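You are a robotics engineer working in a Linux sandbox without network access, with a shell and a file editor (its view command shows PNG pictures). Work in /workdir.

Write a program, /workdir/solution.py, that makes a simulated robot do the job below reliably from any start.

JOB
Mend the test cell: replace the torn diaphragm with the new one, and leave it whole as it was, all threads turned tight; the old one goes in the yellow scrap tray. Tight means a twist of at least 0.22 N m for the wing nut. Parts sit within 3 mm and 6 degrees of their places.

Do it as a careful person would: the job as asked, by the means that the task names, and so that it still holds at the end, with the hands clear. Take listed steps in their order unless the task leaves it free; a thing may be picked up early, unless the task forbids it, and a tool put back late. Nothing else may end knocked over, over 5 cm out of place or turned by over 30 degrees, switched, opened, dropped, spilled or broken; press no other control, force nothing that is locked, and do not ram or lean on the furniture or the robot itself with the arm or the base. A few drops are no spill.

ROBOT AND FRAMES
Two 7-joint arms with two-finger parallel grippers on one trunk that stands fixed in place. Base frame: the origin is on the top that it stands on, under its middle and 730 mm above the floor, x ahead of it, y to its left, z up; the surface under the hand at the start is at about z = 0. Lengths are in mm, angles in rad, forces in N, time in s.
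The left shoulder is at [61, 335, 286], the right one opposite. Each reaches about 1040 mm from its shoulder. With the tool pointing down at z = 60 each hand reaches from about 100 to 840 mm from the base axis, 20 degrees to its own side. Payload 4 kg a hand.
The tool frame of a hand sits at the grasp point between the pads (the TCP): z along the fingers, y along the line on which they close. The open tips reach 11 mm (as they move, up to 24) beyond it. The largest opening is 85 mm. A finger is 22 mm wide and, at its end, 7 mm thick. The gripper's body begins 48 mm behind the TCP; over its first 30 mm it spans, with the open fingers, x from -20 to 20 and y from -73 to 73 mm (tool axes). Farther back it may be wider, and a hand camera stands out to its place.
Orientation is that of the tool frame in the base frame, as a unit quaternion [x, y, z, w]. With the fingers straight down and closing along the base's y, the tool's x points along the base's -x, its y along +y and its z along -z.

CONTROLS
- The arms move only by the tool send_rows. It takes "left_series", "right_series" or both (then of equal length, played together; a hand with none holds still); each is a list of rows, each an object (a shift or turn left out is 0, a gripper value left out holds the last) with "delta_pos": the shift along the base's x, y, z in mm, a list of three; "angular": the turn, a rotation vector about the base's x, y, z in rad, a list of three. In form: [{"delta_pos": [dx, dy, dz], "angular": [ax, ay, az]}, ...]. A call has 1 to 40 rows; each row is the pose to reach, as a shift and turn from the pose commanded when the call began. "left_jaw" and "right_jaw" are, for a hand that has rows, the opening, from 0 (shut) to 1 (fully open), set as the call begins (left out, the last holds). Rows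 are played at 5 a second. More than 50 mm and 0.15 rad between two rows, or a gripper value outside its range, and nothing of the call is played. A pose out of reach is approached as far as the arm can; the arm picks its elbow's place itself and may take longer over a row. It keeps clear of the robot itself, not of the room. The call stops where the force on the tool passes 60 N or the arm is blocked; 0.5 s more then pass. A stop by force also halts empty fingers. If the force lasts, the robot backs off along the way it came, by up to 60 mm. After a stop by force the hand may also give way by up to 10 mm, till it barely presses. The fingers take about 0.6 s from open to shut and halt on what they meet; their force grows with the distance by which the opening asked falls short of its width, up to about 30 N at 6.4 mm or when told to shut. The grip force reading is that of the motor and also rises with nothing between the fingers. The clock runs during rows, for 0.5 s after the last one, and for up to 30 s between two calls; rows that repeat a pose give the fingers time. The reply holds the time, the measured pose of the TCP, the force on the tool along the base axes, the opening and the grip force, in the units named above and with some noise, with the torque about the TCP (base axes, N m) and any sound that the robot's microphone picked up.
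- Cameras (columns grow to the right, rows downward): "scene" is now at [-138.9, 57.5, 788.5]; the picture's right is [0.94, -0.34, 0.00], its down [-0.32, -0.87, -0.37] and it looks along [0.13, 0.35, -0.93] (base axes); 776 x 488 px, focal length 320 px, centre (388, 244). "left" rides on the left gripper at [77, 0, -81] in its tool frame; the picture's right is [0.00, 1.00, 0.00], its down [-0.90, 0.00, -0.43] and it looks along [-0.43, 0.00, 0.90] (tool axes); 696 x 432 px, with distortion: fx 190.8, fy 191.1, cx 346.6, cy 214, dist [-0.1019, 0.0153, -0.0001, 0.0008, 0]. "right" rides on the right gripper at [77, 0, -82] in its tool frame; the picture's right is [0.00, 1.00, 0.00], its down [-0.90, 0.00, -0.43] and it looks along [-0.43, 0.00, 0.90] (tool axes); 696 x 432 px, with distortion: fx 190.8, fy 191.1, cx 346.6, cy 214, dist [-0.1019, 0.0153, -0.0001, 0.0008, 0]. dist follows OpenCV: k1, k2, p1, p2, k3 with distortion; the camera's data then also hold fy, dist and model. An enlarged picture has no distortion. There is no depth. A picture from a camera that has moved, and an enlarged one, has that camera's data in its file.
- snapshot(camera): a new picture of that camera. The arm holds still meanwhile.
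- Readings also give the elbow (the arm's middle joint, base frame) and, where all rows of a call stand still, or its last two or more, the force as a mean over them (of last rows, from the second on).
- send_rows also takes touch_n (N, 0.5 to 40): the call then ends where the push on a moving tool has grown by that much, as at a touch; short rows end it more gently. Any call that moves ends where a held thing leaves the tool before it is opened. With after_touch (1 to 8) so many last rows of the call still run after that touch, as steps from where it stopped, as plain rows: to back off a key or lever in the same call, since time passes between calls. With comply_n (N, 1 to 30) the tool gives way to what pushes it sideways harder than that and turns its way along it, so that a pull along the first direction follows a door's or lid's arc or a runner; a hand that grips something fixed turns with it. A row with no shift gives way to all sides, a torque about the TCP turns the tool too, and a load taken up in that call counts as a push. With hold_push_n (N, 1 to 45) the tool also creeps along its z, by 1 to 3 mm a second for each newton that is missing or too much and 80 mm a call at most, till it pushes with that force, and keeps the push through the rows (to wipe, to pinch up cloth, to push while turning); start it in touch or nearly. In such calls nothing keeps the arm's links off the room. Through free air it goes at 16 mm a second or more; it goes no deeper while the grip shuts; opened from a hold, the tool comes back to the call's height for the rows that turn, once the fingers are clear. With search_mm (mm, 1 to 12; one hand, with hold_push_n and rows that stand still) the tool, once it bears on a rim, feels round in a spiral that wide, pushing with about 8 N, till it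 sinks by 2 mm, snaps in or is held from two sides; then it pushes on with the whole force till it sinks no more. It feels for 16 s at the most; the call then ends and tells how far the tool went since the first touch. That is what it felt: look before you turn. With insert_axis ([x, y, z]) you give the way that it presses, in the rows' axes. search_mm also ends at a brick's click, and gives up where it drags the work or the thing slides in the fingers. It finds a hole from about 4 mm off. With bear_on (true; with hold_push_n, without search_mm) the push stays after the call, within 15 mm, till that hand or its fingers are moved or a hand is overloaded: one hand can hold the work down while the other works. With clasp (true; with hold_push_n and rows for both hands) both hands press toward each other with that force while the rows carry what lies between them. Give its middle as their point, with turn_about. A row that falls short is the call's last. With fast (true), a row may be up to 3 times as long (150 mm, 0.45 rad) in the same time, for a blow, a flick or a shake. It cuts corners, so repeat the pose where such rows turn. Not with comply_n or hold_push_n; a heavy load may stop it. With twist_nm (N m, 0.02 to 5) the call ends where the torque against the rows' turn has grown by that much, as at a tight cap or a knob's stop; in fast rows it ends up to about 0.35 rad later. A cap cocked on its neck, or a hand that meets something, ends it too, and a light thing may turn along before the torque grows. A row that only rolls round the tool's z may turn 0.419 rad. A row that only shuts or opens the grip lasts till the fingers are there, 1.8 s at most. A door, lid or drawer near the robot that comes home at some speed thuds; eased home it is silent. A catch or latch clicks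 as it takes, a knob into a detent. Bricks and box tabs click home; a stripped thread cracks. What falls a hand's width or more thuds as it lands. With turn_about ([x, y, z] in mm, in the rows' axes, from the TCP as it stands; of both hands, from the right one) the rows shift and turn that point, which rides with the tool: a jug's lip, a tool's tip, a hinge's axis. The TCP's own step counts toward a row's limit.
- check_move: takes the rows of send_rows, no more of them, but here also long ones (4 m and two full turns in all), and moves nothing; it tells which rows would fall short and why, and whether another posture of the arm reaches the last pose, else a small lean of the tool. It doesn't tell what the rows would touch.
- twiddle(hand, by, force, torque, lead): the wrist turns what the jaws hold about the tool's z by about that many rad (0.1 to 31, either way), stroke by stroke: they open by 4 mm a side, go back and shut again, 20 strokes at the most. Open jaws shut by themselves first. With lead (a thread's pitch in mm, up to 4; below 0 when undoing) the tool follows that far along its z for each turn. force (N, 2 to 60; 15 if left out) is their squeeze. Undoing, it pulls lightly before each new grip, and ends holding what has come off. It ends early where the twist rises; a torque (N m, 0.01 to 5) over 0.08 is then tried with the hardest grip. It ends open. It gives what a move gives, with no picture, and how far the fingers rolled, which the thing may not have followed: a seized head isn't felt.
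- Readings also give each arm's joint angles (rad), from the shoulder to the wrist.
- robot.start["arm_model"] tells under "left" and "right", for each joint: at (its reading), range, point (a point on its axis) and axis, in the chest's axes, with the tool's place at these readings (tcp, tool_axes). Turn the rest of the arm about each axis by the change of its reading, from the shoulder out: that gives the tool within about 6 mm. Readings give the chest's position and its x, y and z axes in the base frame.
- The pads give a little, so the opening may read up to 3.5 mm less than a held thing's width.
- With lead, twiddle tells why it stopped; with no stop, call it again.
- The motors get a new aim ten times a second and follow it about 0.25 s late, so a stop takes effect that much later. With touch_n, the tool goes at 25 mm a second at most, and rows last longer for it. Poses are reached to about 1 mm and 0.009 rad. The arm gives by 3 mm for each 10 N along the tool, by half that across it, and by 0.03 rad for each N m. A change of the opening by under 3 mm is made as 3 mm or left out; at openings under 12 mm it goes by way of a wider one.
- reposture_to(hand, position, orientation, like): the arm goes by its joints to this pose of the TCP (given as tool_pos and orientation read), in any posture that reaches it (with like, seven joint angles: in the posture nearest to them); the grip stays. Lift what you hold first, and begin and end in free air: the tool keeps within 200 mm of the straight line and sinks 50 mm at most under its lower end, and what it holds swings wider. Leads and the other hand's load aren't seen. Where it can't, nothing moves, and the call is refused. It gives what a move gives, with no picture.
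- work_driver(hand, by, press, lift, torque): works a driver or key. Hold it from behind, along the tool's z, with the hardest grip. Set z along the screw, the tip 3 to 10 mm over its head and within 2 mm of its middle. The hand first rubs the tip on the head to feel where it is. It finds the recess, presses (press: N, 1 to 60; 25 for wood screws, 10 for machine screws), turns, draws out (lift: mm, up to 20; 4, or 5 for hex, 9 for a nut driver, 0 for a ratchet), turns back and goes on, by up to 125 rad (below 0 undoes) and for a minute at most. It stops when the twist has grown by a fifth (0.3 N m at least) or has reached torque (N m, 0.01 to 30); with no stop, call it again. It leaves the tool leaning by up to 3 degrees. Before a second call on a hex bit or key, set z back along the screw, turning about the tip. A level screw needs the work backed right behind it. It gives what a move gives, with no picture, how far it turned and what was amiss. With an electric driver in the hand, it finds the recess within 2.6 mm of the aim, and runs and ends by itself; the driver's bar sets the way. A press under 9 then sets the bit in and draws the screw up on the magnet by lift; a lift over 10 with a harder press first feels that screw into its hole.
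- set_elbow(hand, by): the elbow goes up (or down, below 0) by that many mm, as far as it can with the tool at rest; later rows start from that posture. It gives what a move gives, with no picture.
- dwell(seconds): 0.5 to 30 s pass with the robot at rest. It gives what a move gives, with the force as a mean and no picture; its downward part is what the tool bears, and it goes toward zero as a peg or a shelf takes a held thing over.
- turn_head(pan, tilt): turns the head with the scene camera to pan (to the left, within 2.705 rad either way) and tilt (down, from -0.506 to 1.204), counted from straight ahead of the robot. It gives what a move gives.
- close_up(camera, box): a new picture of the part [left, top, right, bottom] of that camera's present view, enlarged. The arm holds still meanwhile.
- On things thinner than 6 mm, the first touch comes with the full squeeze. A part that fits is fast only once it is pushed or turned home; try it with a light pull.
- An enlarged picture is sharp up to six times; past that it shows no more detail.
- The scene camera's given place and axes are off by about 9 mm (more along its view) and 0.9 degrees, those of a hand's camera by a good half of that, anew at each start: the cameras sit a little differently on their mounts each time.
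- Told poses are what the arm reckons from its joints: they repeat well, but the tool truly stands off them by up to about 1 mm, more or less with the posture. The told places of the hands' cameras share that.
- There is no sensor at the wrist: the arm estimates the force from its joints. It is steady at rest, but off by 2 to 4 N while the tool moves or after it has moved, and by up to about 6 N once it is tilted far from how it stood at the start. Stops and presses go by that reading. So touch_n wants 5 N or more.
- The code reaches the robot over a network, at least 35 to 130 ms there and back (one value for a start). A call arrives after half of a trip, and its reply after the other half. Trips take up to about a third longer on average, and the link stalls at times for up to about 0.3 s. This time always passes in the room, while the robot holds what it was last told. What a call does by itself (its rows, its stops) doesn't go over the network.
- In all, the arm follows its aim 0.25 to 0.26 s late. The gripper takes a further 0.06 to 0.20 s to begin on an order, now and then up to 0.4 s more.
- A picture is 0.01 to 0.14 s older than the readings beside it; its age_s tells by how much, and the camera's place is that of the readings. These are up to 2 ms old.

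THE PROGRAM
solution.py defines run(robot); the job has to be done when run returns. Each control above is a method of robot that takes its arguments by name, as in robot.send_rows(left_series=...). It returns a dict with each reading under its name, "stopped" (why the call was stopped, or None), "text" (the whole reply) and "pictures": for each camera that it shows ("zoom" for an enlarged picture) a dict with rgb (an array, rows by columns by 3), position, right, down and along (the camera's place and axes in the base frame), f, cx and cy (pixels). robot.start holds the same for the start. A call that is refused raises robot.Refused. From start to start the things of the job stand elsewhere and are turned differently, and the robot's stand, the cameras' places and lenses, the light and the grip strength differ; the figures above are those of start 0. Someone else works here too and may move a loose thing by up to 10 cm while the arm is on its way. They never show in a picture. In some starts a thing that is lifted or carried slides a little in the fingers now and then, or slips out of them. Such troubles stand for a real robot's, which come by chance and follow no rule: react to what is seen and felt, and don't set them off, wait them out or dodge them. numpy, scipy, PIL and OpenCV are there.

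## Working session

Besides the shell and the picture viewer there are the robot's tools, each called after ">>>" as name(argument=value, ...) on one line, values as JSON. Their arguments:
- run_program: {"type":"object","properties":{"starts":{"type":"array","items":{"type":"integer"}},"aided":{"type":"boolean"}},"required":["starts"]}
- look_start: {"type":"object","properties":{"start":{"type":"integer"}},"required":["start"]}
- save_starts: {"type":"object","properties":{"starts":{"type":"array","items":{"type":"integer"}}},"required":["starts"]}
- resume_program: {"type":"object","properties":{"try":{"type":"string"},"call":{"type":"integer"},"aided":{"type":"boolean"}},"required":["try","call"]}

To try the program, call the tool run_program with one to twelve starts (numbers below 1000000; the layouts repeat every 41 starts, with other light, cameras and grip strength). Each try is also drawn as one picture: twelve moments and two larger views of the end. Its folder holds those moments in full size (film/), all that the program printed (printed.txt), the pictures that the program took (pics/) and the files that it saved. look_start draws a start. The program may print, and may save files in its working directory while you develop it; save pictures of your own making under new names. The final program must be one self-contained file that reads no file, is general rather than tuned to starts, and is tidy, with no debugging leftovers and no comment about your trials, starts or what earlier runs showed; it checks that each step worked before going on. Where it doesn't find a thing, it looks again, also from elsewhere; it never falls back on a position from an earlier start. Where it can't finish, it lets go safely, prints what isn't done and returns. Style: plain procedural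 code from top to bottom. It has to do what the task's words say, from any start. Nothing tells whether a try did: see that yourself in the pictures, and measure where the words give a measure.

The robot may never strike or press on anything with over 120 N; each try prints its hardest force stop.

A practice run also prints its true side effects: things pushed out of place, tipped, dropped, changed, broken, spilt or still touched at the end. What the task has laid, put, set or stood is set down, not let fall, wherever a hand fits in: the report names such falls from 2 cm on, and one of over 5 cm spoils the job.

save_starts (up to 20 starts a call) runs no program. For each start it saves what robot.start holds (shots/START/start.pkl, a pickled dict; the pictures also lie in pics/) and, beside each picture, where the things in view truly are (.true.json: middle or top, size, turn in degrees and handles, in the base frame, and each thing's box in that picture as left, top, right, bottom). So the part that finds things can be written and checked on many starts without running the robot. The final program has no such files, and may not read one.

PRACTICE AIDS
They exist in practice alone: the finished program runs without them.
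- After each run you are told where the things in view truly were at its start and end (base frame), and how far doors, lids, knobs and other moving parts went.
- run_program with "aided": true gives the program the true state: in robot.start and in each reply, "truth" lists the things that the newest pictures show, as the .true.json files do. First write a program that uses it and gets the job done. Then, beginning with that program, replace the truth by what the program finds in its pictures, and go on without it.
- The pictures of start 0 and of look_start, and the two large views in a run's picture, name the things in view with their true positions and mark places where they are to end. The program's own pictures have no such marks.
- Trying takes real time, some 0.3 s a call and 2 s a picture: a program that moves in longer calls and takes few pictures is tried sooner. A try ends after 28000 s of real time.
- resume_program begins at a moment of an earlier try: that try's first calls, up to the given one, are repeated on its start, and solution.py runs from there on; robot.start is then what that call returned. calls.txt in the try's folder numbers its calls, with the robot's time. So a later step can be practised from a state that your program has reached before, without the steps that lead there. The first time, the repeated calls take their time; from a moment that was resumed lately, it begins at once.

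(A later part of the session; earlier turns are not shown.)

```bash
cd /workdir; cat src/d_vision.py src/e_scene.py
```

```text
# ------------------------------------------------------------------ vision

def view_of(picture, mount=np.eye(4)):
    """A picture with its camera; mount is the camera's true pose in its told one."""
    told = np.eye(4)
    told[:3] = np.stack([picture[key] for key in ("right", "down", "along", "position")], 1)
    told[:3, :3] = Rotation.from_matrix(told[:3, :3]).as_matrix()
    return {"told": told, "pose": told @ mount, "rgb": np.asarray(picture["rgb"]), "dist": picture.get("dist"),
            "focal": np.array([picture["f"], picture.get("fy", picture["f"])]),
            "centre": np.array([picture["cx"], picture["cy"]]), "fingers": [], "slopes": {}}


def project(view, points):
    local = apply(inverse(view["pose"]), points)
    flat = local[..., :2] / np.maximum(local[..., 2:], 1e-3)
    if view["dist"] is not None:
        k1, k2, p1, p2, k3 = view["dist"]
        flat = np.clip(flat, -9, 9)
        x, y = flat[..., 0], flat[..., 1]
        r2 = x * x + y * y
        gain = 1 + r2 * (k1 + r2 * (k2 + r2 * k3))
        flat = np.stack([x * gain + 2 * p1 * x * y + p2 * (r2 + 2 * x * x),
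                         y * gain + p1 * (r2 + 2 * y * y) + 2 * p2 * x * y], -1)
    return flat * view["focal"] + view["centre"] - 0.5


def in_frame(view, pixels, margin=4):
    rows, columns = view["rgb"].shape[:2]
    return ((pixels >= margin) & (pixels < np.array([columns, rows]) - margin)).all(-1)


def pixels_per_mm(view, point):
    return view["focal"][0] / max(30.0, apply(inverse(view["pose"]), point)[2])


def pick_up(image, pixels):
    """The image's values at any array of pixel places."""
    flat = np.clip(pixels, -5, 5000).astype(np.float32).reshape(-1, pixels.shape[-2], 2)
    values = [cv2.remap(image, flat[i:i + 30000], None, cv2.INTER_LINEAR) for i in range(0, len(flat), 30000)]
    return np.concatenate(values).reshape(pixels.shape[:-1] + image.shape[2:])


def slopes(view, blur):
    """The picture's structure tensor, in units of its own grain."""
    blur = max(1.0, round(blur * 2) / 2)
    if blur not in view["slopes"]:
        smooth = cv2.GaussianBlur(np.log(view["rgb"].astype(np.float32) + 25), (0, 0), blur)
        dx, dy = (cv2.Sobel(smooth, cv2.CV_32F, *order) for order in ((1, 0), (0, 1)))
        tensor = np.stack([(dx * dx).sum(2), (dx * dy).sum(2), (dy * dy).sum(2)], 2)
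        grain = max(np.median(tensor[::3, ::3, 0] + tensor[::3, ::3, 2]), (0.03 / blur) ** 2)
        view["slopes"][blur] = tensor / np.float32(grain)
    return view["slopes"][blur]


def edge_strength(tensor, pixels, normals):
    """How much steeper the picture is across an edge than along it."""
    xx, xy, yy = np.moveaxis(pick_up(tensor, pixels), -1, 0)
    nx, ny = normals[..., 0], normals[..., 1]
    across = np.maximum(xx * nx * nx + 2 * xy * nx * ny + yy * ny * ny, 0)
    return np.maximum(np.sqrt(across) - 1.5 * np.sqrt(np.maximum(xx + yy - across, 0)), 0)


def seen_edges(view, solids, pose, others, gap):
    """The part's edge points and directions, in its own frame, that show in the view."""
    eye = view["pose"][:3, 3]
    lines = [outline(solid, apply(inverse(pose), eye), gap) for solid in solids]
    points, runs = (np.concatenate(column) for column in zip(*lines))
    keep = in_frame(view, project(view, apply(pose, points)))
    points, runs = points[keep], runs[keep]
    keep = ~hidden(apply(pose, points), eye, [(solids, pose)] + list(others) + view["fingers"])
    return points[keep], runs[keep]


def edges_in_picture(view, pose, points, runs):
    pixels = project(view, apply(pose, points))
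    ahead = unit(project(view, apply(pose, points + 0.1 * runs)) - pixels)
    return pixels, ahead[:, ::-1] * (1, -1)


def edge_offsets(view, pixels, normals, reach):
    """For each edge point, the way to the likeliest edge within reach, and a weight."""
    steps = np.linspace(-1, 1, 33) * max(2.0 * reach, 2.5)
    strength = edge_strength(slopes(view, reach / 4), pixels[:, None] + normals[:, None] * steps[:, None],
                             normals[:, None])
    before, here, after = strength[:, :-2], strength[:, 1:-1], strength[:, 2:]
    merit = (here >= before) * (here > after) * here / (here + 4) * np.exp(-0.5 * (steps[1:-1] / max(reach, 1)) ** 2)
    best = np.arange(len(pixels)), merit.argmax(1)
    bend = np.minimum(before[best] - 2 * here[best] + after[best], -1e-6)
    offsets = steps[1:-1][best[1]] + np.clip((before[best] - after[best]) / (2 * bend), -1, 1) * (steps[1] - steps[0])
    return offsets, merit[best] * (here[best] > 1.5)


def nudged(pose, step, frame):
    """The pose shifted and turned by six numbers in the axes of a frame."""
    return frame @ pose_of(step[:3], step[3:]) @ inverse(frame) @ pose


def fit_step(rows, offsets, weights, reach, total, spread):
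    """One robust least-squares step; spread is how far each number may stray from zero."""
    step = np.zeros(len(spread))
    for _ in range(4):
        weight = weights / (1 + ((offsets - rows @ step) / (0.5 * reach)) ** 2) ** 2 / reach ** 2
        step = np.linalg.solve(rows.T @ (rows * weight[:, None]) + np.diag(spread ** -2.0),
                               rows.T @ (weight * offsets) - total / spread ** 2)
    return step


def refine(view, solids, pose, others, spread, frame=None, reaches=(1.0, 0.6, 0.4, 0.3, 0.25), gap=1.5):
    """Draws the part's edges onto those of the picture; gives the pose and how well they match."""
    frame = pose if frame is None else frame
    spread = np.maximum(spread, 1e-6)
    total = np.zeros(6)
    scale = pixels_per_mm(view, pose[:3, 3])
    for i, reach in enumerate(reaches):
        now = nudged(pose, total, frame)
        if i in (0, len(reaches) // 2):
            points, runs = seen_edges(view, solids, now, others, gap)
        if len(points) < 12:
            return now, 0.0
        pixels, normals = edges_in_picture(view, now, points, runs)
        offsets, weights = edge_offsets(view, pixels, normals, reach * scale)
        rows = np.stack([((project(view, apply(nudged(pose, total + step, frame), points)) - pixels) * normals).sum(1)
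                         for step in 1e-4 * np.eye(6)], 1) / 1e-4
        total += fit_step(rows, offsets, weights, max(reach * scale, 1.0), total, spread)
    now = nudged(pose, total, frame)
    offsets, weights = edge_offsets(view, *edges_in_picture(view, now, points, runs), 0.25 * scale)
    return now, float(np.mean(weights * (np.abs(offsets) < max(0.4 * scale, 1.0))))


def search(view, solids, poses, others, shifts, coarse, count=1, gap=2.5):
    """The best few of the poses, each tried at all the shifts, which lie about coarse apart."""
    found = []
    for pose in poses:
        points, runs = seen_edges(view, solids, pose, others, gap)
        if len(points) < 12:
            continue
        normals = edges_in_picture(view, pose, points, runs)[1]
        tensor = slopes(view, 0.6 * coarse * pixels_per_mm(view, pose[:3, 3]))
        strength = edge_strength(tensor, project(view, apply(pose, points) + shifts[:, None]), normals)
        scores = (strength / (strength + 4)).mean(1)
        for _ in range(count):
            best = scores.argmax()
            found.append((float(scores[best]), shifted(pose, shifts[best])))
            scores[np.linalg.norm(shifts - shifts[best], axis=1) < 2.5 * coarse] = -1
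    return [pose for _, pose in sorted(found, key=lambda pair: -pair[0])[:count]]


def grid(reach, step, one=(1, 0, 0), other=(0, 1, 0)):
    ticks = np.arange(-round(reach / step), round(reach / step) + 1) * step
    return (ticks[:, None, None] * np.array(one) + ticks[None, :, None] * np.array(other)).reshape(-1, 3)


def calibrate(views, solids, guesses):
    """Fits a standing thing's place and yaw together with the camera's mount; guesses has a pose per view."""
    spread = np.array([1e3, 1e3, 1e3, 6, 6, 6, 0.012, 0.012, 0.012])
    numbers = np.r_[guesses[-1][:2, 3], yaw_of(guesses[-1]), np.zeros(6)]

    def arrange(values):
        for view in views:
            view["pose"] = view["told"] @ pose_of(values[3:6], values[6:])
        return standing((values[0], values[1], 0), values[2])

    def misfit(values):
        pose = arrange(values)
        return np.concatenate([((project(view, apply(pose, points)) - targets) * normals).sum(1)
                               for view, (points, targets, normals) in zip(views, matches)]
                              + [0.3 * (values / spread)[3:]])

    for reaches in ((2.5, 2, 1.5, 1, 0.7, 0.5), (0.7, 0.5, 0.4)):
        matches = []
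        for view, guess in zip(views, guesses):
            pose = refine(view, solids, guess, [], [3, 3, 3, 0.01, 0.01, 0.03], reaches=reaches, gap=3.0)[0]
            points, runs = seen_edges(view, solids, pose, [], 3.0)
            pixels, normals = edges_in_picture(view, pose, points, runs)
            scale = pixels_per_mm(view, pose[:3, 3])
            offsets, weights = edge_offsets(view, pixels, normals, 0.4 * scale)
            matches.append((points, pixels + offsets[:, None] * normals, normals * weights[:, None] ** 0.5 / scale))
        numbers = least_squares(misfit, numbers, loss="soft_l1", f_scale=0.15, x_scale=[1, 1, 0.01] + [1] * 3 + [0.01] * 3).x
        guesses = [arrange(numbers)] * len(views)
    return guesses[0], pose_of(numbers[3:6], numbers[6:]), float(np.percentile(np.abs(misfit(numbers)), 75))


MAP_STEP = 2.0


def on_level(view, pixels, height):
    """Where the sight lines through pixels of an undistorted view meet a level plane."""
    rays = np.c_[(np.asarray(pixels) + 0.5 - view["centre"]) / view["focal"], np.ones(len(pixels))] @ view["pose"][:3, :3].T
    eye = view["pose"][:3, 3]
    return eye + rays * ((height - eye[2]) / np.minimum(rays[:, 2:], -0.05))


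def cell_candidates(view, count):
    """Where the head camera's picture looks most like a drawing of the closed cell."""
    grey = cv2.GaussianBlur(np.log(view["rgb"].astype(np.float32).mean(2) + 15), (0, 0), 0.8)
    grey = cv2.copyMakeBorder(grey, 200, 200, 200, 200, cv2.BORDER_REPLICATE)
    found = []
    for place in grid(900, 120):
        middle = project(view, place + 40 * UP)
        if np.linalg.norm(place) > 950 or not in_frame(view, middle, -10):
            continue
        column, row = np.round(middle).astype(int) + 200
        for yaw in np.arange(0, 180, 9) * DEG:
            drawing = np.ones((240, 240), np.float32)
            for solid, shade in zip(CLOSED_CELL, CELL_SHADES):
                pixels = project(view, apply(standing(place, yaw), solid["corners"])) - middle + 120
                cv2.fillConvexPoly(drawing, cv2.convexHull(np.round(pixels).astype(np.int32)), shade)
            mask = cv2.dilate((drawing < 1).astype(np.uint8), np.ones((9, 9), np.uint8))
            cv2.fillConvexPoly(mask, cv2.convexHull(cv2.findNonZero(mask)), 1)
            x, y, w, h = cv2.boundingRect(mask)
            drawing = cv2.GaussianBlur(np.log(drawing), (0, 0), 1.2)[y:y + h, x:x + w]
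            window = grey[row + y - 150:row + y + h - 90, column + x - 150:column + x + w - 90]
            scores = cv2.matchTemplate(window, drawing, cv2.TM_CCOEFF_NORMED, mask=mask[y:y + h, x:x + w])
            score, at = cv2.minMaxLoc(np.where(np.abs(scores) <= 1, scores, 0))[1::2]
            found.append((score, standing(on_level(view, [middle + at - 30], 40)[0] - 40 * UP, yaw)))
    best = []
    for score, pose in sorted(found, key=lambda pair: -pair[0]):
        if len(best) < count and all(apart(pose[:3, 3], other[:3, 3]) > 60 for _, other in best):
            best.append((score, pose))
    return best


def disc(radius):
    return cv2.getStructuringElement(cv2.MORPH_ELLIPSE, (2 * round(radius / MAP_STEP) + 1,) * 2)


def on_map(places, points):
    return (np.asarray(points)[..., 1::-1] - places[0, 0, 1::-1]) / MAP_STEP


def footprint(places, solid, pose):
    mask = np.zeros(places.shape[:2], np.uint8)
    corners = np.round(on_map(places, apply(pose, solid["corners"]))).astype(np.int32)
    return cv2.fillConvexPoly(mask, cv2.convexHull(corners), 1)


def colours_on_map(view, places, height):
    """The view laid onto a level plane, as logarithms of its colours, and what of the plane it shows."""
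    points = places + height * UP
    pixels = project(view, points)
    local = apply(inverse(view["pose"]), points)
    shown = in_frame(view, pixels) & (np.hypot(local[..., 0], local[..., 1]) < 2.2 * local[..., 2])
    smooth = cv2.GaussianBlur(np.log(view["rgb"].astype(np.float32) + 15), (0, 0), 0.8)
    return pick_up(smooth, pixels), shown


def past_the_robot(view, places, columns):
    """Which places the view shows with neither its own gripper nor one of the robot's columns in the way."""
    eye = view["pose"][:3, 3]
    rays = (places - eye)[..., :2]
    shown = np.ones(places.shape[:2], bool)
    for foot, radius in columns:
        share = np.clip(rays @ (foot - eye)[:2] / np.maximum((rays ** 2).sum(2), 1), 0, 1)
        shown &= np.linalg.norm(eye[:2] + share[..., None] * rays - foot[:2], axis=2) > radius + 6
    solids, tool = view["fingers"][0]
    start, ends = apply(inverse(tool), eye), apply(inverse(tool), places)
    for x in (15, -15):
        passing = start + (ends - start) * (start[0] - x) / np.maximum(start[0] - ends[..., :1], 1e-3)
        shown &= (passing[..., 2] > 22) | ((np.abs(passing[..., 1]) < 30) & (passing[..., 2] > -35)) | (np.abs(passing[..., 1]) > 90)
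    return shown


def bare_bench(view, places, cell, columns):
    """One where the view shows smooth, bench-coloured ground that reaches up to the cell, else minus one or nought."""
    colours, shown = colours_on_map(view, places, 0)
    shown &= past_the_robot(view, places, columns)
    tensor = pick_up(slopes(view, 1), project(view, places))
    smooth = shown & (tensor[..., 0] + tensor[..., 2] < THR)
    plate = footprint(places, PLATE, cell)
    beside = (cv2.dilate(plate, disc(60)) > cv2.dilate(plate, disc(20))) & smooth
    if beside.sum() < 200:
        return np.zeros(plate.shape)
    tint = colours - np.median(colours[beside], 0)
    smooth &= (np.ptp(tint, axis=2) < 0.3) & (np.abs(tint.mean(2)) < 0.75)
    smooth = cv2.morphologyEx(smooth.astype(np.uint8), cv2.MORPH_OPEN, disc(10))
    labels = cv2.connectedComponents(smooth, connectivity=4)[1]
    names, counts = np.unique(labels[beside & (smooth > 0)], return_counts=True)
    return shown * (2.0 * np.isin(labels, names[counts > 120]) - 1)


def patches(view, places, height, test, sizes):
    """The poses of the patches of one colour on a level plane that have about these two sizes."""
    colours, shown = colours_on_map(view, places, height)
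    tint = colours - np.median(colours[shown] - colours[shown][:, 1:2], 0)
    mask = cv2.morphologyEx((shown & test(*np.moveaxis(tint, 2, 0))).astype(np.uint8), cv2.MORPH_CLOSE, disc(4))
    found = []
    for contour in cv2.findContours(mask, cv2.RETR_EXTERNAL, cv2.CHAIN_APPROX_SIMPLE)[0]:
        corners = cv2.boxPoints(cv2.minAreaRect(contour))[:, ::-1] * MAP_STEP + places[0, 0, :2]
        sides = sorted((corners[1] - corners[0], corners[2] - corners[1]), key=np.linalg.norm, reverse=True)
        misfit = np.abs(np.linalg.norm(sides, axis=1) + MAP_STEP - sizes).max()
        if misfit < 0.15 * sizes[0] + 4:
            found.append((misfit, standing((*corners.mean(0), 0), bearing(sides[0]))))
    return sorted(found, key=lambda pair: pair[0])


def is_red(red, green, blue):
    return (red - green > 0.55) & (green - blue < 0.35)


def is_yellow(red, green, blue):
    return (green - blue > 0.42) & (red - green > 0.05) & (red - green < 0.55)
```

```bash
cd /workdir; cat dev/lib0.py dev/mk.sh dev/off.py; cat dev/e7.py
```

```text
import numpy as np, cv2, math, pickle
from scipy.spatial.transform import Rotation as Rot
np.set_printoptions(precision=2,suppress=True,linewidth=160)
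S={}
def init(robot,hand='right'):
    S['robot']=robot; S['hand']=hand; S['r']=robot.start; S['n']=0
def call(name,**k):
    r=getattr(S['robot'],name)(**k); S['n']+=1
    if S['hand']+'_tool_pos' in r: S['r']=r
    return r
def pos(): return np.array(S['r'][S['hand']+'_tool_pos'],float)
def ori(): return Rot.from_quat(S['r'][S['hand']+'_orientation'])
def rd(k): return S['r'][S['hand']+'_'+k]
def down(az):
    c,s=math.cos(az),math.sin(az)
    return Rot.from_matrix(np.array([[c,s,0],[s,-c,0],[0,0,-1.]]).T)
def azim():
    x=ori().as_matrix()[:,0]; return math.atan2(x[1],x[0])
def rows_to(p,R=None,step=30,astep=0.14,rv=None):
    d=np.array(p,float)-pos()
    if rv is None: rv=np.zeros(3) if R is None else (R*ori().inv()).as_rotvec()
    n=int(max(1,math.ceil(np.linalg.norm(d)/step),math.ceil(np.linalg.norm(rv)/astep)))
    return [dict(delta_pos=(d*i/n).tolist(),angular=(np.array(rv)*i/n).tolist()) for i in range(1,n+1)]
def send(rows,jaw=None,**k):
    k[S['hand']+'_series']=rows
    if jaw is not None: k[S['hand']+'_jaw']=float(jaw)/85
    return call('send_rows',**k)
def move(p,R=None,jaw=None,step=30,hold=1,**k):
    rows=rows_to(p,R,step)
    rows+= [rows[-1]]*hold
    r=send(rows[:40],jaw,**k)
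    if r['stopped']: print('STOP',r['stopped'])
    return r
def grip(w,n=4):
    return send([dict(delta_pos=[0,0,0])]*n,w)
def show(tag=''):
    print(S['n'],tag,'t',S['r'].get('time'),'p',pos(),'az %.1f'%math.degrees(azim()),'F',rd('wrist_force'),'T',rd('ft_torque'),'open',rd('opening'),rd('grasp_force'),'j',rd('joint angles'),S['r'].get('stopped'), [l for l in S['r']['text'].split('\n') if not l.startswith(('left_','right_','chest','head','time'))])
def truth(r,names=None):
    for t in r.get('truth',[]):
        if 'hose' in t['name'] or 'tray' in t['name'] or 'leaf' in t['name']: continue
        if names is None or t['name'] in names: print('   ',{k:v for k,v in t.items() if k!='box'})
def project(pic,P):
    P=np.atleast_2d(P)-pic['position']
    x=P@pic['right']/(P@pic['along']); y=P@pic['down']/(P@pic['along'])
    if 'dist' in pic:
        k1,k2,p1,p2,k3=pic['dist']; r2=x*x+y*y; g=1+k1*r2+k2*r2*r2+k3*r2**3
        x,y=x*g+2*p1*x*y+p2*(r2+2*x*x),y*g+p1*(r2+2*y*y)+2*p2*x*y
    return np.c_[pic['cx']+pic['f']*x,pic['cy']+pic.get('fy',pic['f'])*y]
def zoom(P,half):
    h=S['hand']; p0=S['robot'].start['pictures'][h] if h in S['robot'].start.get('pictures',{}) else None
    M=ori().as_matrix()
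    pic=dict(position=pos()+M@[77,0,-82],right=M@[0,1,0],down=M@[-.9025,0,-.431],along=M@[-.431,0,.9025],f=190.8,cx=346.6,cy=214,dist=[-.1019,.0153,0,0,0])
    u,v=project(pic,P)[0]; w=half*190.8/((np.array(P)-pic['position'])@pic['along'])
    return call('close_up',camera=h,box=[max(0,u-w),max(0,v-w),min(696,u+w),min(432,v+w)])
A=math.radians
def turn(a,dz=0,step=0.4,hold=1,jaw=None,**k):
    n=int(math.ceil(abs(a)/step))
    rows=[dict(delta_pos=[0,0,dz*i/n],angular=[0,0,a*i/n]) for i in range(1,n+1)]
    return send(rows+[rows[-1]]*hold,jaw,**k)
def short(tag=''):
    print(S['n'],tag,'t',S['r'].get('time'),'p',pos(),'az %.1f'%math.degrees(azim()),'F',rd('wrist_force'),'T',rd('ft_torque'),'o',rd('opening'),rd('grasp_force'),S['r'].get('stopped') or '', [l for l in S['r']['text'].split('\n') if not l.startswith(('left_','right','chest','head','time'))] or '')
import builtins
_LOG=open('log.txt','w')
def print(*a,**k):
    builtins.print(*a,**k,file=_LOG); _LOG.flush()
def truth(r,names=None,near=None):
    for t in r.get('truth',[]):
        if 'hose' in t['name'] or 'tray' in t['name'] or 'leaf' in t['name'] or t['name'] in ('stud cap','square bung','blanking plug','cable grommet'): continue
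        if near is not None and np.linalg.norm(np.array(t.get('centre',t.get('top')))[:2]-near[:2])>30: continue
        if names is None or t['name'] in names: print('   ',*[v for k,v in t.items() if k!='box'])
U=np.array([1,1,0])/2**.5; V=np.array([-1,1,0])/2**.5; Z=np.array([0,0,1.])
def T(r,name): return [t for t in r['truth'] if t['name']==name]
def roll(a,dz=0,pre=0,jaw=None,post=0,step=0.41,**k):
    n=int(math.ceil(abs(a)/step))
    rows=[dict(delta_pos=[0,0,0])]*pre+[dict(delta_pos=[0,0,dz*i/n],angular=[0,0,a*i/n]) for i in range(1,n+1)]
    return send(rows+[rows[-1]]*post,jaw,**k)
def park(p,z,jaw):
    move([*pos()[:2],150],hold=0); move([*p[:2],150],hold=0,step=45); move([*p[:2],z+6],hold=0)
    send([dict(delta_pos=[0,0,-i*2]) for i in range(1,8)],touch_n=6); short('parked')
    grip(jaw,2); move([*p[:2],150],hold=0,step=45)
def go(p,R=None,jaw=None,tol=0.25):
    move(p,R,jaw,hold=0,step=45)
    for i in range(2):
        if np.linalg.norm(pos()-p)<tol: break
        move(p,R,hold=0)
def touch(depth,n=6,step=2):
    k=int(depth/step)
    return send([dict(delta_pos=[0,0,-i*step]) for i in range(1,k+1)],touch_n=n)
#!/bin/bash
cat /workdir/dev/lib0.py $1 > /workdir/solution.py
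import pickle,json,glob,sys,time,os
from PIL import Image
for f in sorted(glob.glob('/workdir/src/[a-e]_*.py')): exec(compile(open(f).read(),f,'exec'))
np.set_printoptions(precision=2,suppress=True,linewidth=170)
def loadpic(png):
    d=json.load(open(png[:-4]+'.json')); d={k:(np.array(v) if isinstance(v,list) else v) for k,v in d.items()}
    d['rgb']=np.array(Image.open(png).convert('RGB')); return d
def draw(view,items,k=1,gap=1.0):
    im=cv2.resize(view['rgb'],None,fx=k,fy=k,interpolation=cv2.INTER_CUBIC)
    for it in items:
        P,T=seen_edges(view,it[0],it[1],it[2] if len(it)>2 else [],gap)
        for q in project(view,apply(it[1],P)): cv2.circle(im,tuple(np.round(((q+.5)*k-.5)*16).astype(int)),10,(0,255,0),-1,cv2.LINE_AA,4)
    return im
def sheet(ims,cols,sc=1.0,out='/workdir/pics/m.png'):
    ims=[cv2.resize(i,None,fx=sc,fy=sc,interpolation=cv2.INTER_AREA) for i in ims]
    h=max(i.shape[0] for i in ims); w=max(i.shape[1] for i in ims)
    W=np.zeros((h*((len(ims)+cols-1)//cols),w*cols,3),np.uint8)
    for n,i in enumerate(ims): W[h*(n//cols):h*(n//cols)+i.shape[0],w*(n%cols):w*(n%cols)+i.shape[1]]=i
    Image.fromarray(W).save(out)
import builtins
def fit_dims(build,d,free,items,reaches=(1,.7,.5,.4,.3),gap=1.5,posefree=(1,1,0,0,0,1),prior=2.0):
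    """items: list of [view,pose,others]; fits dims + per-item pose"""
    G=globals(); d=dict(d)
    def outl(dd,eye,tape):
        it=iter(tape) if tape else None
        def myint(x):
            if it is not None: return next(it)
            tape.append(builtins.int(x)); return tape[-1]
        sol=build(dd); G['int']=myint
        try: L=[outline(s,eye,gap) for s in sol]
        finally: del G['int']
        return sol,np.concatenate([l[0] for l in L]),np.concatenate([l[1] for l in L])
    pf=[i for i in range(6) if posefree[i]]
    for reach in reaches:
        n=len(free); blocks=[]
        for v,pose,others in items:
            eye=apply(inverse(pose),v['pose'][:3,3]); tape=[]
            sol,P,T=outl(d,eye,tape)
            k=in_frame(v,project(v,apply(pose,P))); k[k]=~hidden(apply(pose,P[k]),v['pose'][:3,3],[(sol,pose)]+others+v['fingers'])
            q,nr=edges_in_picture(v,pose,P[k],T[k]); sc=pixels_per_mm(v,pose[:3,3])
            o,w=edge_offsets(v,q,nr,reach*sc)
            J=[]
            for f in free:
                dd=dict(d); dd[f]+=1e-3
                J.append(((project(v,apply(pose,outl(dd,eye,tape)[1][k]))-q)*nr).sum(1)/1e-3)
            for i in pf:
                J.append(((project(v,apply(nudged(pose,1e-4*np.eye(6)[i],pose),P[k]))-q)*nr).sum(1)/1e-4)
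            blocks.append((np.stack(J,1)/sc,o/sc,w))
        m=len(pf); N=n+m*len(items); A=np.zeros((sum(len(b[1]) for b in blocks),N)); r=0
        for j,(J,o,w) in enumerate(blocks):
            A[r:r+len(o),:n]=J[:,:n]; A[r:r+len(o),n+m*j:n+m*j+m]=J[:,n:]; r+=len(o)
        sp=np.r_[[prior]*n,np.tile([2 if i<3 else .05 for i in pf],len(items))]
        o=np.concatenate([b[1] for b in blocks]); w=np.concatenate([b[2] for b in blocks])
        st=fit_step(A,o,w,reach,np.zeros(N),sp)
        for i,f in enumerate(free): d[f]=float(d[f]+st[i])
        for j,it in enumerate(items):
            s6=np.zeros(6); s6[pf]=st[n+m*j:n+m*j+m]; it[1]=nudged(it[1],s6,it[1])
    return {k:round(v,2) for k,v in d.items()}
def dump(r,tag):
    pickle.dump({k:r[k] for k in r if k in('pictures','truth')}|{'tool':(pos(),ori().as_matrix(),rd('opening'))},open(f'{tag}.pkl','wb'))
def run(robot):
    init(robot)
    t=T(robot.start,'cell cover')[0]
    c=np.array(t['centre'])*[1,1,0]; a=A(45 if t['yaw']==-135 else -45)
    u=np.array([math.cos(a),math.sin(a),0])
    move(pos()+[0,0,350-pos()[2]],hold=0)
    S['hand']='left'
    move(pos()+[0,0,400-pos()[2]],hold=0)
    b=np.array([60,330,0]); d=c-b; e=math.atan2(d[1],d[0])+A(120)
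    h=pos()-b; e0=math.atan2(h[1],h[0]); p0=pos()
    n=int((e-e0)/0.08)+1; r0=np.hypot(*h[:2])
    rows=[dict(delta_pos=(b+[(r0+(500-r0)*i/n)*math.cos(e0+(e-e0)*i/n),(r0+(500-r0)*i/n)*math.sin(e0+(e-e0)*i/n),400]-p0).tolist(),angular=[0,0,(e-e0)*i/n]) for i in range(1,n+1)]
    try: send(rows)
    except robot.Refused as x: print(x)
    show()
    S['hand']='right'
    def sweep(p,az):
        cur=azim()
        if cur<a-A(100): cur+=2*np.pi
        if a<0 and cur>A(170): cur=cur-2*np.pi if rd('joint angles')[6]<0 else cur
        return send(rows_to(p,rv=[0,0,az-cur],step=45)[:40])
    show()
    sweep([*c[:2],350],a); show()
    for i,(p,az) in enumerate([(c+60*u+240*Z,a),(c-60*u+240*Z,a),(c-20*u+150*Z,a),(c+150*Z,a-A(70)),(c+150*Z,a-A(135))]):
        move(p,down(az),hold=1,step=45); show()
        if i<2: dump(call('snapshot',camera='right'),f'over{i}')
        dump(zoom(c+40*Z,115),f'cal{i}')
    move(c+150*Z,down(a),hold=0)
    for k in range(5):
        r=call('snapshot',camera='right'); 
        if not T(r,'new diaphragm'): break
        t=T(r,'new diaphragm')[0]; truth(r,['new diaphragm']); p=np.array(t['centre'])*[1,1,0]
        move(p+130*Z,down(a),jaw=35,hold=0,step=45); move(p+80*Z,hold=0)
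        if np.linalg.norm(pos()-p-80*Z)>3: print('unreachable'); break
        r=zoom(p+10*Z,45); truth(r,['new diaphragm'])
        if k==0: dump(r,'nd_hover')
        if not T(r,'new diaphragm'): continue
        t=T(r,'new diaphragm')[0]; 
        if np.linalg.norm(np.array(t['centre'])[:2]-p[:2])>3 or t['tilt']>5: print('MOVED'); move(pos()+70*Z,hold=0); continue
        move(p+31*Z,hold=0); grip(0,2)
        for q in (p+60*Z,p+150*Z,c+150*Z,p+150*Z,p+60*Z,p+36*Z):
            r=move(q,hold=0,step=45)
            print('  ',S['n'],pos(),rd('opening'),[(np.array(t['centre'])-pos(),t['yaw'],t['tilt']) for t in T(r,'new diaphragm')],r['stopped'] or '',[l for l in r['text'].split('\n') if not l.startswith(('left_','right','chest','head','time'))] or '')
            if rd('opening')<3: break
            if k==0 and q[2]==150 and q[0]==c[0]: dump(zoom(pos()-20*Z,36),'nd_hand')
        else: touch(10)
        grip(35,2); move([*pos()[:2],150],hold=0,step=45)
    print(r.keys())
```

View /workdir/start0/pics/000_scene.png

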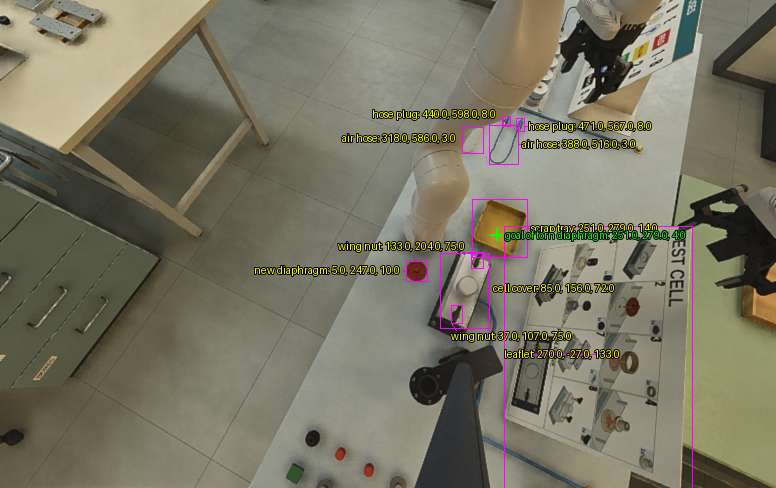

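```bash
cd /workdir; cat dev/g2.py dev/g9.py dev/g8.py; cat dev/e8.py; ls runs/013_start2 runs/013_start2/pics; ls runs
```

```text
exec(open('/workdir/dev/off.py').read())
def hexb(x,y,r,z0,z1,ph): 
    c=[(x+r*math.cos(a+ph),y+r*math.sin(a+ph)) for a in np.arange(6)*TURN/6]
    return prism([(a,b,z0) for a,b in c],[(a,b,z1) for a,b in c])
def cell(d):
    s=[block(-d['px'],d['px'],-d['py'],d['py'],0,d['pz']),block(-d['bx'],d['bx'],-d['by'],d['by'],d['pz'],d['bz']),block(-d['cx'],d['cx'],-d['cy'],d['cy'],53,61),
       lathe([(0,61),(22,61),(22,91-d['dc']),(22-d['dr'],91),(0,91)])]
    s+=[hexb(a*d['hx'],b*d['hy'],d['hr'],d['pz'],d['hz'],d['ph']) for a in(-1,1) for b in(-1,1)]
    for x in(-d['nx'],d['nx']):
        s.append(lathe([(0,61),(d['nr'],61),(d['nr'],d['nz']-1),(d['nr']-1,d['nz']),(0,d['nz'])],x))
        w=[(d['w0'],d['nz']),(d['w1'],d['z1']),(d['w2'],d['z2'])]; w=w+[(-a,z) for a,z in w[::-1]]
        s.append(prism([(x+a,-d['wy'],z) for a,z in w],[(x+a,d['wy'],z) for a,z in w]))
    return s
d=dict(px=105,py=42,pz=6,bx=86,by=36,bz=42,cx=83,cy=29,dc=3,dr=3,hx=96,hy=32,hr=5.5,hz=10,ph=0,nx=68,nr=9.5,nz=72,w0=9,w1=19,z1=80,w2=18,z2=89,wy=4)
def cal(s,sol):
    D=[pickle.load(open(f'/workdir/runs/013_start{s}/cal{i}.pkl','rb')) for i in range(5)]
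    t=[t for x in D for t in x['truth'] if t['name']=='cell cover'][0]
    vs=[view_of(x['pictures']['zoom']) for x in D]
    pose=standing(np.array(t['centre'])*[1,1,0],(t['yaw'] if t['yaw']==-45 else 45)*DEG)
    t0=time.time()
    g=[search(v,sol,[pose],[],grid(16,1.5),1.5,gap=5)[0] for v in vs]
    p,m,q=calibrate(vs,sol,g)
    print(s,p[:3,3]-pose[:3,3],round(yaw_of(p)/DEG,2),m[:3,3],Rotation.from_matrix(m[:3,:3]).as_rotvec()/DEG,round(q,3),round(time.time()-t0,1))
    return vs,p,m
if __name__=='__main__':
  for rnd in range(2):
    items=[]
    for s in (12,35,7,2):
        sol=cell(d)
        vs,p,m=cal(s,sol if rnd else sol[2:4]); items+=[[v,p,[]] for v in vs[1:]]
    d=fit_dims(cell,d,[k for k in d if k!='ph'],items,reaches=(1.5,1.5,1,1,.7,.5,.4),gap=2.5); print(d)
  sheet([draw(it[0],[(cell(d),it[1])],k=2,gap=2)[:700] for it in (items[2],)],1)
exec(open('/workdir/dev/g2.py').read().split("if __name__")[0])
THR=float(sys.argv[1])
ims=[]
cols=[(np.array([60,330,0.]),50),(np.array([60,-330,0.]),50),(np.zeros(3),62)]
C={}
if os.path.exists('/tmp/cal.pkl'): C=pickle.load(open('/tmp/cal.pkl','rb'))
for s in (2,3,4,7,10,11,12,15,16,17,35,39):
    if s not in C: C[s]=cal(s,CLOSED_CELL)[1:]
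    p,m=C[s]
    D=[pickle.load(open(f'/workdir/runs/013_start{s}/over{i}.pkl','rb')) for i in range(2)]
    vs=[view_of(x['pictures']['right'],m) for x in D]
    for v,x in zip(vs,D):
        T=np.eye(4); T[:3,3],T[:3,:3]=x['tool'][:2]; v['fingers']=[(fingers(85),T)]
    places=(p[:3,3]+grid(420,MAP_STEP)).reshape(421,421,3)
    vote=sum(bare_bench(v,places,p,cols) for v in vs)
    c,sh=colours_on_map(vs[1],places,0); c0,sh0=colours_on_map(vs[0],places,0)
    im=np.where(sh[...,None],np.exp(c)-15,np.exp(c0)-15).clip(0,255)
    im[vote>0]=im[vote>0]*.6+[0,90,0]
    im[vote==0]=im[vote==0]*.6+[0,0,90]
    ims.append(np.ascontiguousarray(im.astype(np.uint8)[::-1,::-1]))
pickle.dump(C,open('/tmp/cal.pkl','wb'))
sheet(ims,4,1.0)
exec(open('/workdir/dev/off.py').read())
for s in sorted(int(x) for x in os.listdir('/workdir/shots'))[int(sys.argv[1])::2]:
    d=pickle.load(open(f'/workdir/shots/{s}/start.pkl','rb'))
    t=[t for c in('scene','left','right') for t in json.load(open(f'/workdir/shots/{s}/pics/000_{c}.true.json'))['things'] if t['name']=='cell cover'][0]
    t0=time.time(); b=cell_candidates(view_of(d['pictures']['scene']),3)
    print(s,[(round(x,2),int(apart(p[:3,3],t['centre'])),int(wrap(yaw_of(p)/DEG-t['yaw'],180))) for x,p in b],round(time.time()-t0,1))
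def nutz(n):
    r=call('close_up',camera='right',box=[280,150,420,300]) if False else zoom(n+[0,0,72],30)
    t=[t for t in T(r,'wing nut') if np.linalg.norm(np.array(t['centre'])-n-[0,0,80])<40]
    print('     nut',[(x['centre'],x['yaw'],x['tilt'],x['foot_top_z']) for x in t]); return t[0] if t else None
def run(robot):
    init(robot)
    c=np.array([226.3,226.3,0])
    key=int(T(robot.start,'new diaphragm')[0]['centre'][1])
    off,tilt,tw,push={86:(0,0,.3,5),103:(1.0,0,.4,5),93:(1.8,0,.6,5),141:(0,3,.3,5),73:(0,0,.15,0),78:(0.7,0,1.0,10)}[key]
    print(off,tilt,tw,push)
    move(pos()+[0,0,370-pos()[2]],hold=0)
    move([300,200,365],down(A(135)),hold=0)
    move([226,226,250],down(A(45)),hold=0)
    n=c-68*U
    e=lambda a: np.array([math.cos(a),math.sin(a),0])
    go(n+[0,0,130],down(A(45)),jaw=30)
    go(n+[0,0,99]); short('before')
    roll(0.05,pre=3,jaw=0,post=2); short()
    for i in range(4): roll(0.05,post=2); short('break')
    roll(np.pi/2-0.25); short()
    grip(30,2); move(n+[0,0,125],hold=0)
    a0=A(45)
    move(n+21*e(a0)+[0,0,125],down(A(45)),jaw=0,hold=0)
    move(n+21*e(a0)+[0,0,104],hold=0)
    for k in range(2):
        send([dict(delta_pos=(21*(e(a0+A(30)*i)-e(a0))+[0,0,1.25*i/12]).tolist()) for i in range(1,25)])
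    t=nutz(n)
    move([*pos()[:2],130],hold=0)
    w=A((t['yaw']+90)%180-90)
    move(n+[0,0,130],down(w),jaw=50,hold=0)
    go(n+[0,0,99+t['centre'][2]-75])
    roll(A(135)-w,dz=0.4,pre=3,jaw=0)
    for k in range(8):
        roll(-np.pi,pre=2,jaw=50); 
        roll(np.pi,dz=.625,pre=3,jaw=0); short('fwd')
        if k>=2:
            z=pos()[2]; send([dict(delta_pos=[0,0,i]) for i in (2,4,4)]); short('pull')
            if pos()[2]>z+2.8: break
            send([dict(delta_pos=[0,0,-4])])
    R=down(A(135))
    go(n+[0,0,125],R); nutz(n)
    for o in (0,1,2,3,4.5):
        go(n+o*V+[0,0,114],R); touch(12,step=1); short('offset %.1f'%o); 
        move(pos()+[0,0,8],hold=0)
    R2=Rot.from_rotvec(A(tilt)*U)*R
    tip=np.array([0,0,-38.])
    go(n+off*V+[0,0,114]+tip-Rot.from_rotvec(A(tilt)*U).apply(tip),R2); touch(12,step=1); short('set'); nutz(n)
    kw=dict(hold_push_n=push) if push else {}
    for k in range(3):
        roll(-np.pi,dz=0 if push else -.625,pre=3 if k else 0,jaw=0,twist_nm=tw,**kw); short('screw'); nutz(n)
        if k==2:
            z=pos()[2]; send([dict(delta_pos=[0,0,i]) for i in (2,4,4)]); short('pull'); send([dict(delta_pos=[0,0,-4])])
        roll(np.pi,pre=2,jaw=50); short('back')
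    t=nutz(n)
    move(n+[0,0,130],down(A(45)),hold=0)
    a0=A(t['yaw']+90)
    move(n+21*e(a0)+[0,0,130],down(A(45)),jaw=0,hold=0)
    move(n+21*e(a0)+[0,0,108],hold=0)
    r=send([dict(delta_pos=(21*(e(a0-A(30)*i)-e(a0))+[0,0,-1.25*i/12]).tolist()) for i in range(1,40)]); short('crank')
    t=nutz(n)
    move([*pos()[:2],130],hold=0)
    w=A((t['yaw']-45)%180+45)
    send(rows_to(n+[0,0,130],rv=[0,0,w-azim()]),jaw=50)
    go(n+[0,0,99+t['centre'][2]-75])
    for k in range(8):
        r=roll(-np.pi,dz=-.625,pre=3,jaw=0,twist_nm=tw); short('tighten'); nutz(n)
        if r['stopped']: print(r['text']); break
        roll(np.pi,pre=2,jaw=50)
    grip(0,4); short('rest')
    grip(30,4); short('open')
    grip(0,5); short('regrip'); nutz(n)
    for k in range(16):
        if rd('joint angles')[6]<-2.9: break
        roll(-0.04,post=3); short('more')
        if k%4==3: nutz(n)
    grip(40,4); short('open'); nutz(n)
    move(pos()+[0,0,40])
runs/013_start2:
cal0.pkl
cal1.pkl
cal2.pkl
cal3.pkl
cal4.pkl
calls.txt
film
film.png
log.txt
nd_hand.pkl
nd_hover.pkl
over0.pkl
over1.pkl
pics
printed.txt
solution.py

runs/013_start2/pics:
000_left.json
000_left.png
000_right.json
000_right.png
000_scene.json
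000_scene.png
008_right.json
008_right.png
009_zoom.json
009_zoom.png
011_right.json
011_right.png
012_zoom.json
012_zoom.png
014_zoom.json
014_zoom.png
017_zoom.json
017_zoom.png
019_zoom.json
019_zoom.png
022_right.json
022_right.png
025_zoom.json
025_zoom.png
032_zoom.json
032_zoom.png
041_right.json
041_right.png
044_zoom.json
044_zoom.png
059_right.json
059_right.png
062_zoom.json
062_zoom.png
077_right.json
077_right.png
080_zoom.json
080_zoom.png
094_right.json
094_right.png
098_zoom.json
098_zoom.png
002_start1
005_start0
006_start1
007_start1
008_start1
009_start1
009_start8
009_start9
010_start1
011_start1
012_start0
012_start23
013_start10
013_start11
013_start12
013_start15
013_start16
013_start17
013_start2
013_start3
013_start35
013_start39
013_start4
013_start7
014_start1
014_start11
014_start15
014_start2
014_start8
014_start9
015_start0
015_start10
015_start35
015_start7
```

```bash
cd /workdir; cut -c1-190 runs/014_start1/log.txt | sed -n '1,200p' | grep -v "^     nut" | sed -n '7,62p'; python3 dev/g9.py 8; cat runs/013_start7/log.txt | cut -c1-260 | head -8
```

```text
14 break t 18.2 p [178.5 178.5  99.5] az 58.8 F [-0.8, 0.0, 2.3] T [-0.31, 0.08, -0.29] o 7.9 34.8  
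15  t 19.7 p [178.4 178.5  99.8] az 135.0 F [-2.0, 0.3, 2.6] T [0.0, -0.32, 0.03] o 7.9 35.0  
30 fwd t 55.7 p [178.1 178.4 104.8] az 135.3 F [-6.5, 0.7, 2.0] T [0.14, -0.1, 0.0] o 7.9 34.7  
32 fwd t 63.6 p [178.2 178.2 105.5] az 135.0 F [-4.1, -0.1, 1.9] T [-0.02, 0.0, 0.16] o 7.9 35.1  
34 fwd t 71.0 p [179.6 177.9 106.5] az 135.0 F [-2.9, -3.3, 0.4] T [-0.17, -0.12, 0.05] o 7.9 34.6  
35 pull t 72.2 p [178.7 178.1 110.4] az 134.8 F [-1.1, -0.7, 0.2] T [-0.01, -0.03, -0.02] o 7.9 34.9  
43 offset 0.0 t 80.2 p [178.4 177.9 105.7] az 135.3 F [-2.0, -0.1, 2.5] T [-0.05, -0.1, 0.12] o 7.9 34.9 stopped in row 12 (right hand): the force on the tool changed by as much as was asked
48 offset 1.0 t 86.5 p [177.9 178.6 105.7] az 134.8 F [-0.5, -0.4, 2.3] T [-0.09, -0.08, 0.15] o 7.9 34.8 stopped in row 12 (right hand): the force on the tool changed by as much as was aske
53 offset 2.0 t 92.7 p [177.7 179.  105.7] az 135.3 F [2.3, -1.9, 2.6] T [-0.06, 0.23, 0.21] o 7.9 34.7 stopped in row 11 (right hand): the force on the tool changed by as much as was asked;
58 offset 3.0 t 98.6 p [177.5 179.2 106.2] az 135.0 F [-0.1, -1.9, 3.5] T [-0.13, -0.32, 0.15] o 7.9 34.5 stopped in row 10 (right hand): the force on the tool changed by as much as was aske
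61 offset 4.5 t 103.7 p [175.2 181.8 107. ] az 135.0 F [-0.8, -0.9, 3.7] T [0.09, 0.01, 0.24] o 7.9 34.7 stopped in row 10 (right hand): the force on the tool changed by as much as was asked
66 set t 110.3 p [178.  178.5 106.3] az 135.4 F [-0.9, 0.5, 3.0] T [-0.09, -0.07, 0.15] o 7.9 34.8 stopped in row 11 (right hand): the force on the tool changed by as much as was asked; the 
68 screw t 115.7 p [178.4 177.9 105.6] az -45.2 F [-1.8, 0.0, 5.4] T [0.24, -0.46, 0.09] o 7.9 35.2  
70 back t 120.6 p [178.3 177.3 103.7] az 135.3 F [-1.9, -0.9, 0.7] T [0.21, -0.26, 0.22] o 50.4 0.1  
71 screw t 127.5 p [178.2 177.9 102.9] az -44.9 F [0.0, -0.1, 5.3] T [-0.16, -0.08, 0.13] o 7.9 34.9  
73 back t 132.2 p [178.4 177.5 100. ] az 135.4 F [-2.9, -0.7, 0.9] T [0.03, -0.27, 0.14] o 50.4 0.1  
74 screw t 138.5 p [178.  178.2 102.4] az -44.8 F [0.2, -0.3, 7.0] T [-0.23, -0.01, 0.18] o 7.9 35.1  
76 pull t 139.8 p [178.  178.2 102.4] az -44.8 F [0.8, 2.7, -0.2] T [-0.15, -0.03, 0.17] o 7.9 34.7  
78 back t 144.9 p [178.2 177.2  99.3] az 135.3 F [-1.6, -1.2, 1.0] T [0.11, -0.04, 0.21] o 50.4 0.0  
83 crank t 158.4 p [162.8 193.2 104.7] az 44.9 F [-4.0, -1.3, 3.1] T [0.28, -0.43, 0.07] o 0.0 25.6  
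90 tighten t 167.1 p [178.3 178.   99.6] az -100.0 F [-0.1, -2.3, 1.3] T [0.14, -0.12, 0.24] o 7.9 34.9  
93 tighten t 174.9 p [178.3 178.1  98.5] az -99.8 F [-0.7, -1.1, -0.8] T [0.05, -0.3, 0.23] o 7.9 34.8  
96 tighten t 181.2 p [178.3 178.   98.6] az 44.4 F [-0.1, -0.9, 2.4] T [0.15, 0.01, 0.13] o 7.9 34.9 stopped in row 6 (right hand): the torque grew by the amount asked; the commanded pose is
time: 181.2
left_tool_pos: [351.7, 486.6, 371.2]
left_orientation: [-0.001, 1.0, 0.0, -0.001]
left_wrist_force: [0.1, 0.4, 0.4]
left_ft_torque: [0.01, 0.03, 0.07]
left_opening: 85.1
left_grasp_force: 0.2
left_joint angles: [-0.202, 0.037, 0.309, 1.616, -0.009, 1.492, -2.634]
left_elbow: [76.0, 339.1, 706.2]
right_tool_pos: [178.3, 178.0, 98.6]
right_orientation: [0.926, 0.378, -0.003, -0.001]
right_wrist_force: [-0.1, -0.9, 2.4]
right_ft_torque: [0.15, 0.01, 0.13]
right_opening: 7.9
right_grasp_force: 34.9
right_joint angles: [1.042, 0.784, -0.508, 1.511, 0.422, 0.96, -0.897]
right_elbow: [213.9, -79.0, 585.8]
right joints allow a turn about the tool's z of: [2.967, -4.538]
chest position: [0.2, 0.0, 285.7]
chest axes: [[1.0, 0.0, 0.0], [0.0, 1.0, 0.0], [0.0, 0.0, 1.0]]
head pan, tilt: [1.0, 1.154]
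stopped in row 6 (right hand): the torque grew by the amount asked; the commanded pose is now the measured one
98 rest t 182.7 p [178.3 178.   98.6] az 44.4 F [-1.1, -1.5, 2.3] T [0.14, 0.06, 0.05] o 7.9 34.7  
99 open t 184.3 p [178.6 178.2  98.6] az 44.4 F [-0.3, -0.7, 1.8] T [0.18, 0.08, 0.07] o 29.9 0.0  
100 regrip t 186.3 p [178.5 178.3  98.5] az 44.4 F [-0.6, -0.3, 1.9] T [0.19, 0.08, 0.02] o 7.9 34.9  
102 more t 187.7 p [178.5 178.3  98.5] az 42.7 F [0.2, -0.2, 1.2] T [0.1, 0.0, 0.28] o 7.9 34.4  
103 more t 189.1 p [178.5 178.3  98.5] az 40.6 F [-0.6, -0.5, 0.9] T [0.07, -0.07, 0.4] o 7.9 35.0  
104 more t 190.5 p [178.4 178.3  98.5] az 39.2 F [-0.6, 0.0, 1.3] T [-0.05, -0.12, 0.92] o 8.4 35.0  
105 more t 191.9 p [178.4 178.3  98.5] az 37.1 F [-0.2, -0.4, 1.3] T [0.09, -0.06, 0.93] o 9.2 34.6  
107 more t 193.3 p [178.4 178.2  98.6] az 34.6 F [0.3, -0.9, 2.3] T [0.03, -0.05, 0.99] o 10.3 34.9  
108 more t 194.7 p [178.3 178.1  98.6] az 32.3 F [-1.3, -0.4, 2.3] T [-0.01, -0.27, 1.07] o 11.2 34.8  
109 more t 196.1 p [178.3 178.1  98.6] az 29.9 F [0.5, -0.2, 1.7] T [0.05, 0.17, 1.17] o 12.3 34.8  
110 more t 197.5 p [178.3 178.1  98.6] az 27.7 F [0.4, -0.7, 2.3] T [0.17, 0.17, 0.93] o 13.2 34.5  
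3  t 6.6 p [386.5 707.5 399.8] az -85.1 F [0.3, -0.1, 0.0] T [0.07, 0.18, 0.02] open 85.1 0.0 j [-0.731, 0.466, 0.258, 0.96, -0.122, 1.731, 2.429] None ["left joints allow a turn about the tool's z of: [0.698, -5.934]"]
3  t 6.6 p [ 383.7 -451.7  349.7] az -179.8 F [-0.3, 0.7, -0.5] T [-0.13, 0.04, -0.05] open 85.1 0.1 j [0.272, 0.084, 0.698, 1.651, -0.049, 1.429, -2.705] None ["left joints allow a turn about the tool's z of: [0.698, -5.934]"]
4  t 10.6 p [ 339.1 -481.6  350.4] az -44.9 F [0.3, 1.0, 0.1] T [-0.27, 0.22, -0.02] open 85.1 0.0 j [0.12, 0.0, 0.632, 1.721, -0.003, 1.421, -0.272] None ["right joints allow a turn about the tool's z of: [2.793, -3.316]"]
5  t 11.9 p [ 381.3 -523.1  239.5] az -44.9 F [0.6, 1.2, -0.7] T [-0.11, 0.15, 0.04] open 85.1 0.0 j [0.021, 0.264, 0.71, 1.841, -0.188, 1.107, -0.026] None ["right joints allow a turn about the tool's z of: [4.014, -3.316]"]
8  t 13.6 p [ 296.5 -437.7  240.1] az -44.9 F [0.2, 1.0, -0.7] T [-0.08, 0.2, 0.02] open 85.1 0.0 j [0.223, -0.061, 0.627, 2.143, 0.044, 1.045, -0.403] None ["right joints allow a turn about the tool's z of: [2.618, -3.491]"]
11  t 15.2 p [ 324.9 -467.6  150.1] az -45.2 F [-0.5, 1.5, 0.1] T [-0.12, 0.17, 0.02] open 85.1 0.0 j [0.066, 0.25, 0.663, 2.215, -0.225, 0.749, -0.038] None ["right joints allow a turn about the tool's z of: [4.363, -4.887]"]
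13  t 17.9 p [ 339.1 -480.9  150.4] az -115.1 F [0.6, 1.0, 1.2] T [-0.16, 0.29, 0.01] open 85.1 0.1 j [0.272, 0.353, 0.979, 2.175, -0.403, 0.806, -1.045] None ["right joints allow a turn about the tool's z of: [2.967, -6.109]"]
15  t 20.6 p [ 339.1 -480.9  149.9] az -180.0 F [-1.0, 1.1, 0.3] T [0.01, 0.04, -0.06] open 85.1 0.0 j [0.443, 0.494, 1.292, 2.176, -0.607, 0.92, -1.927] None ["right joints allow a turn about the tool's z of: [1.92, -6.283]"]
```

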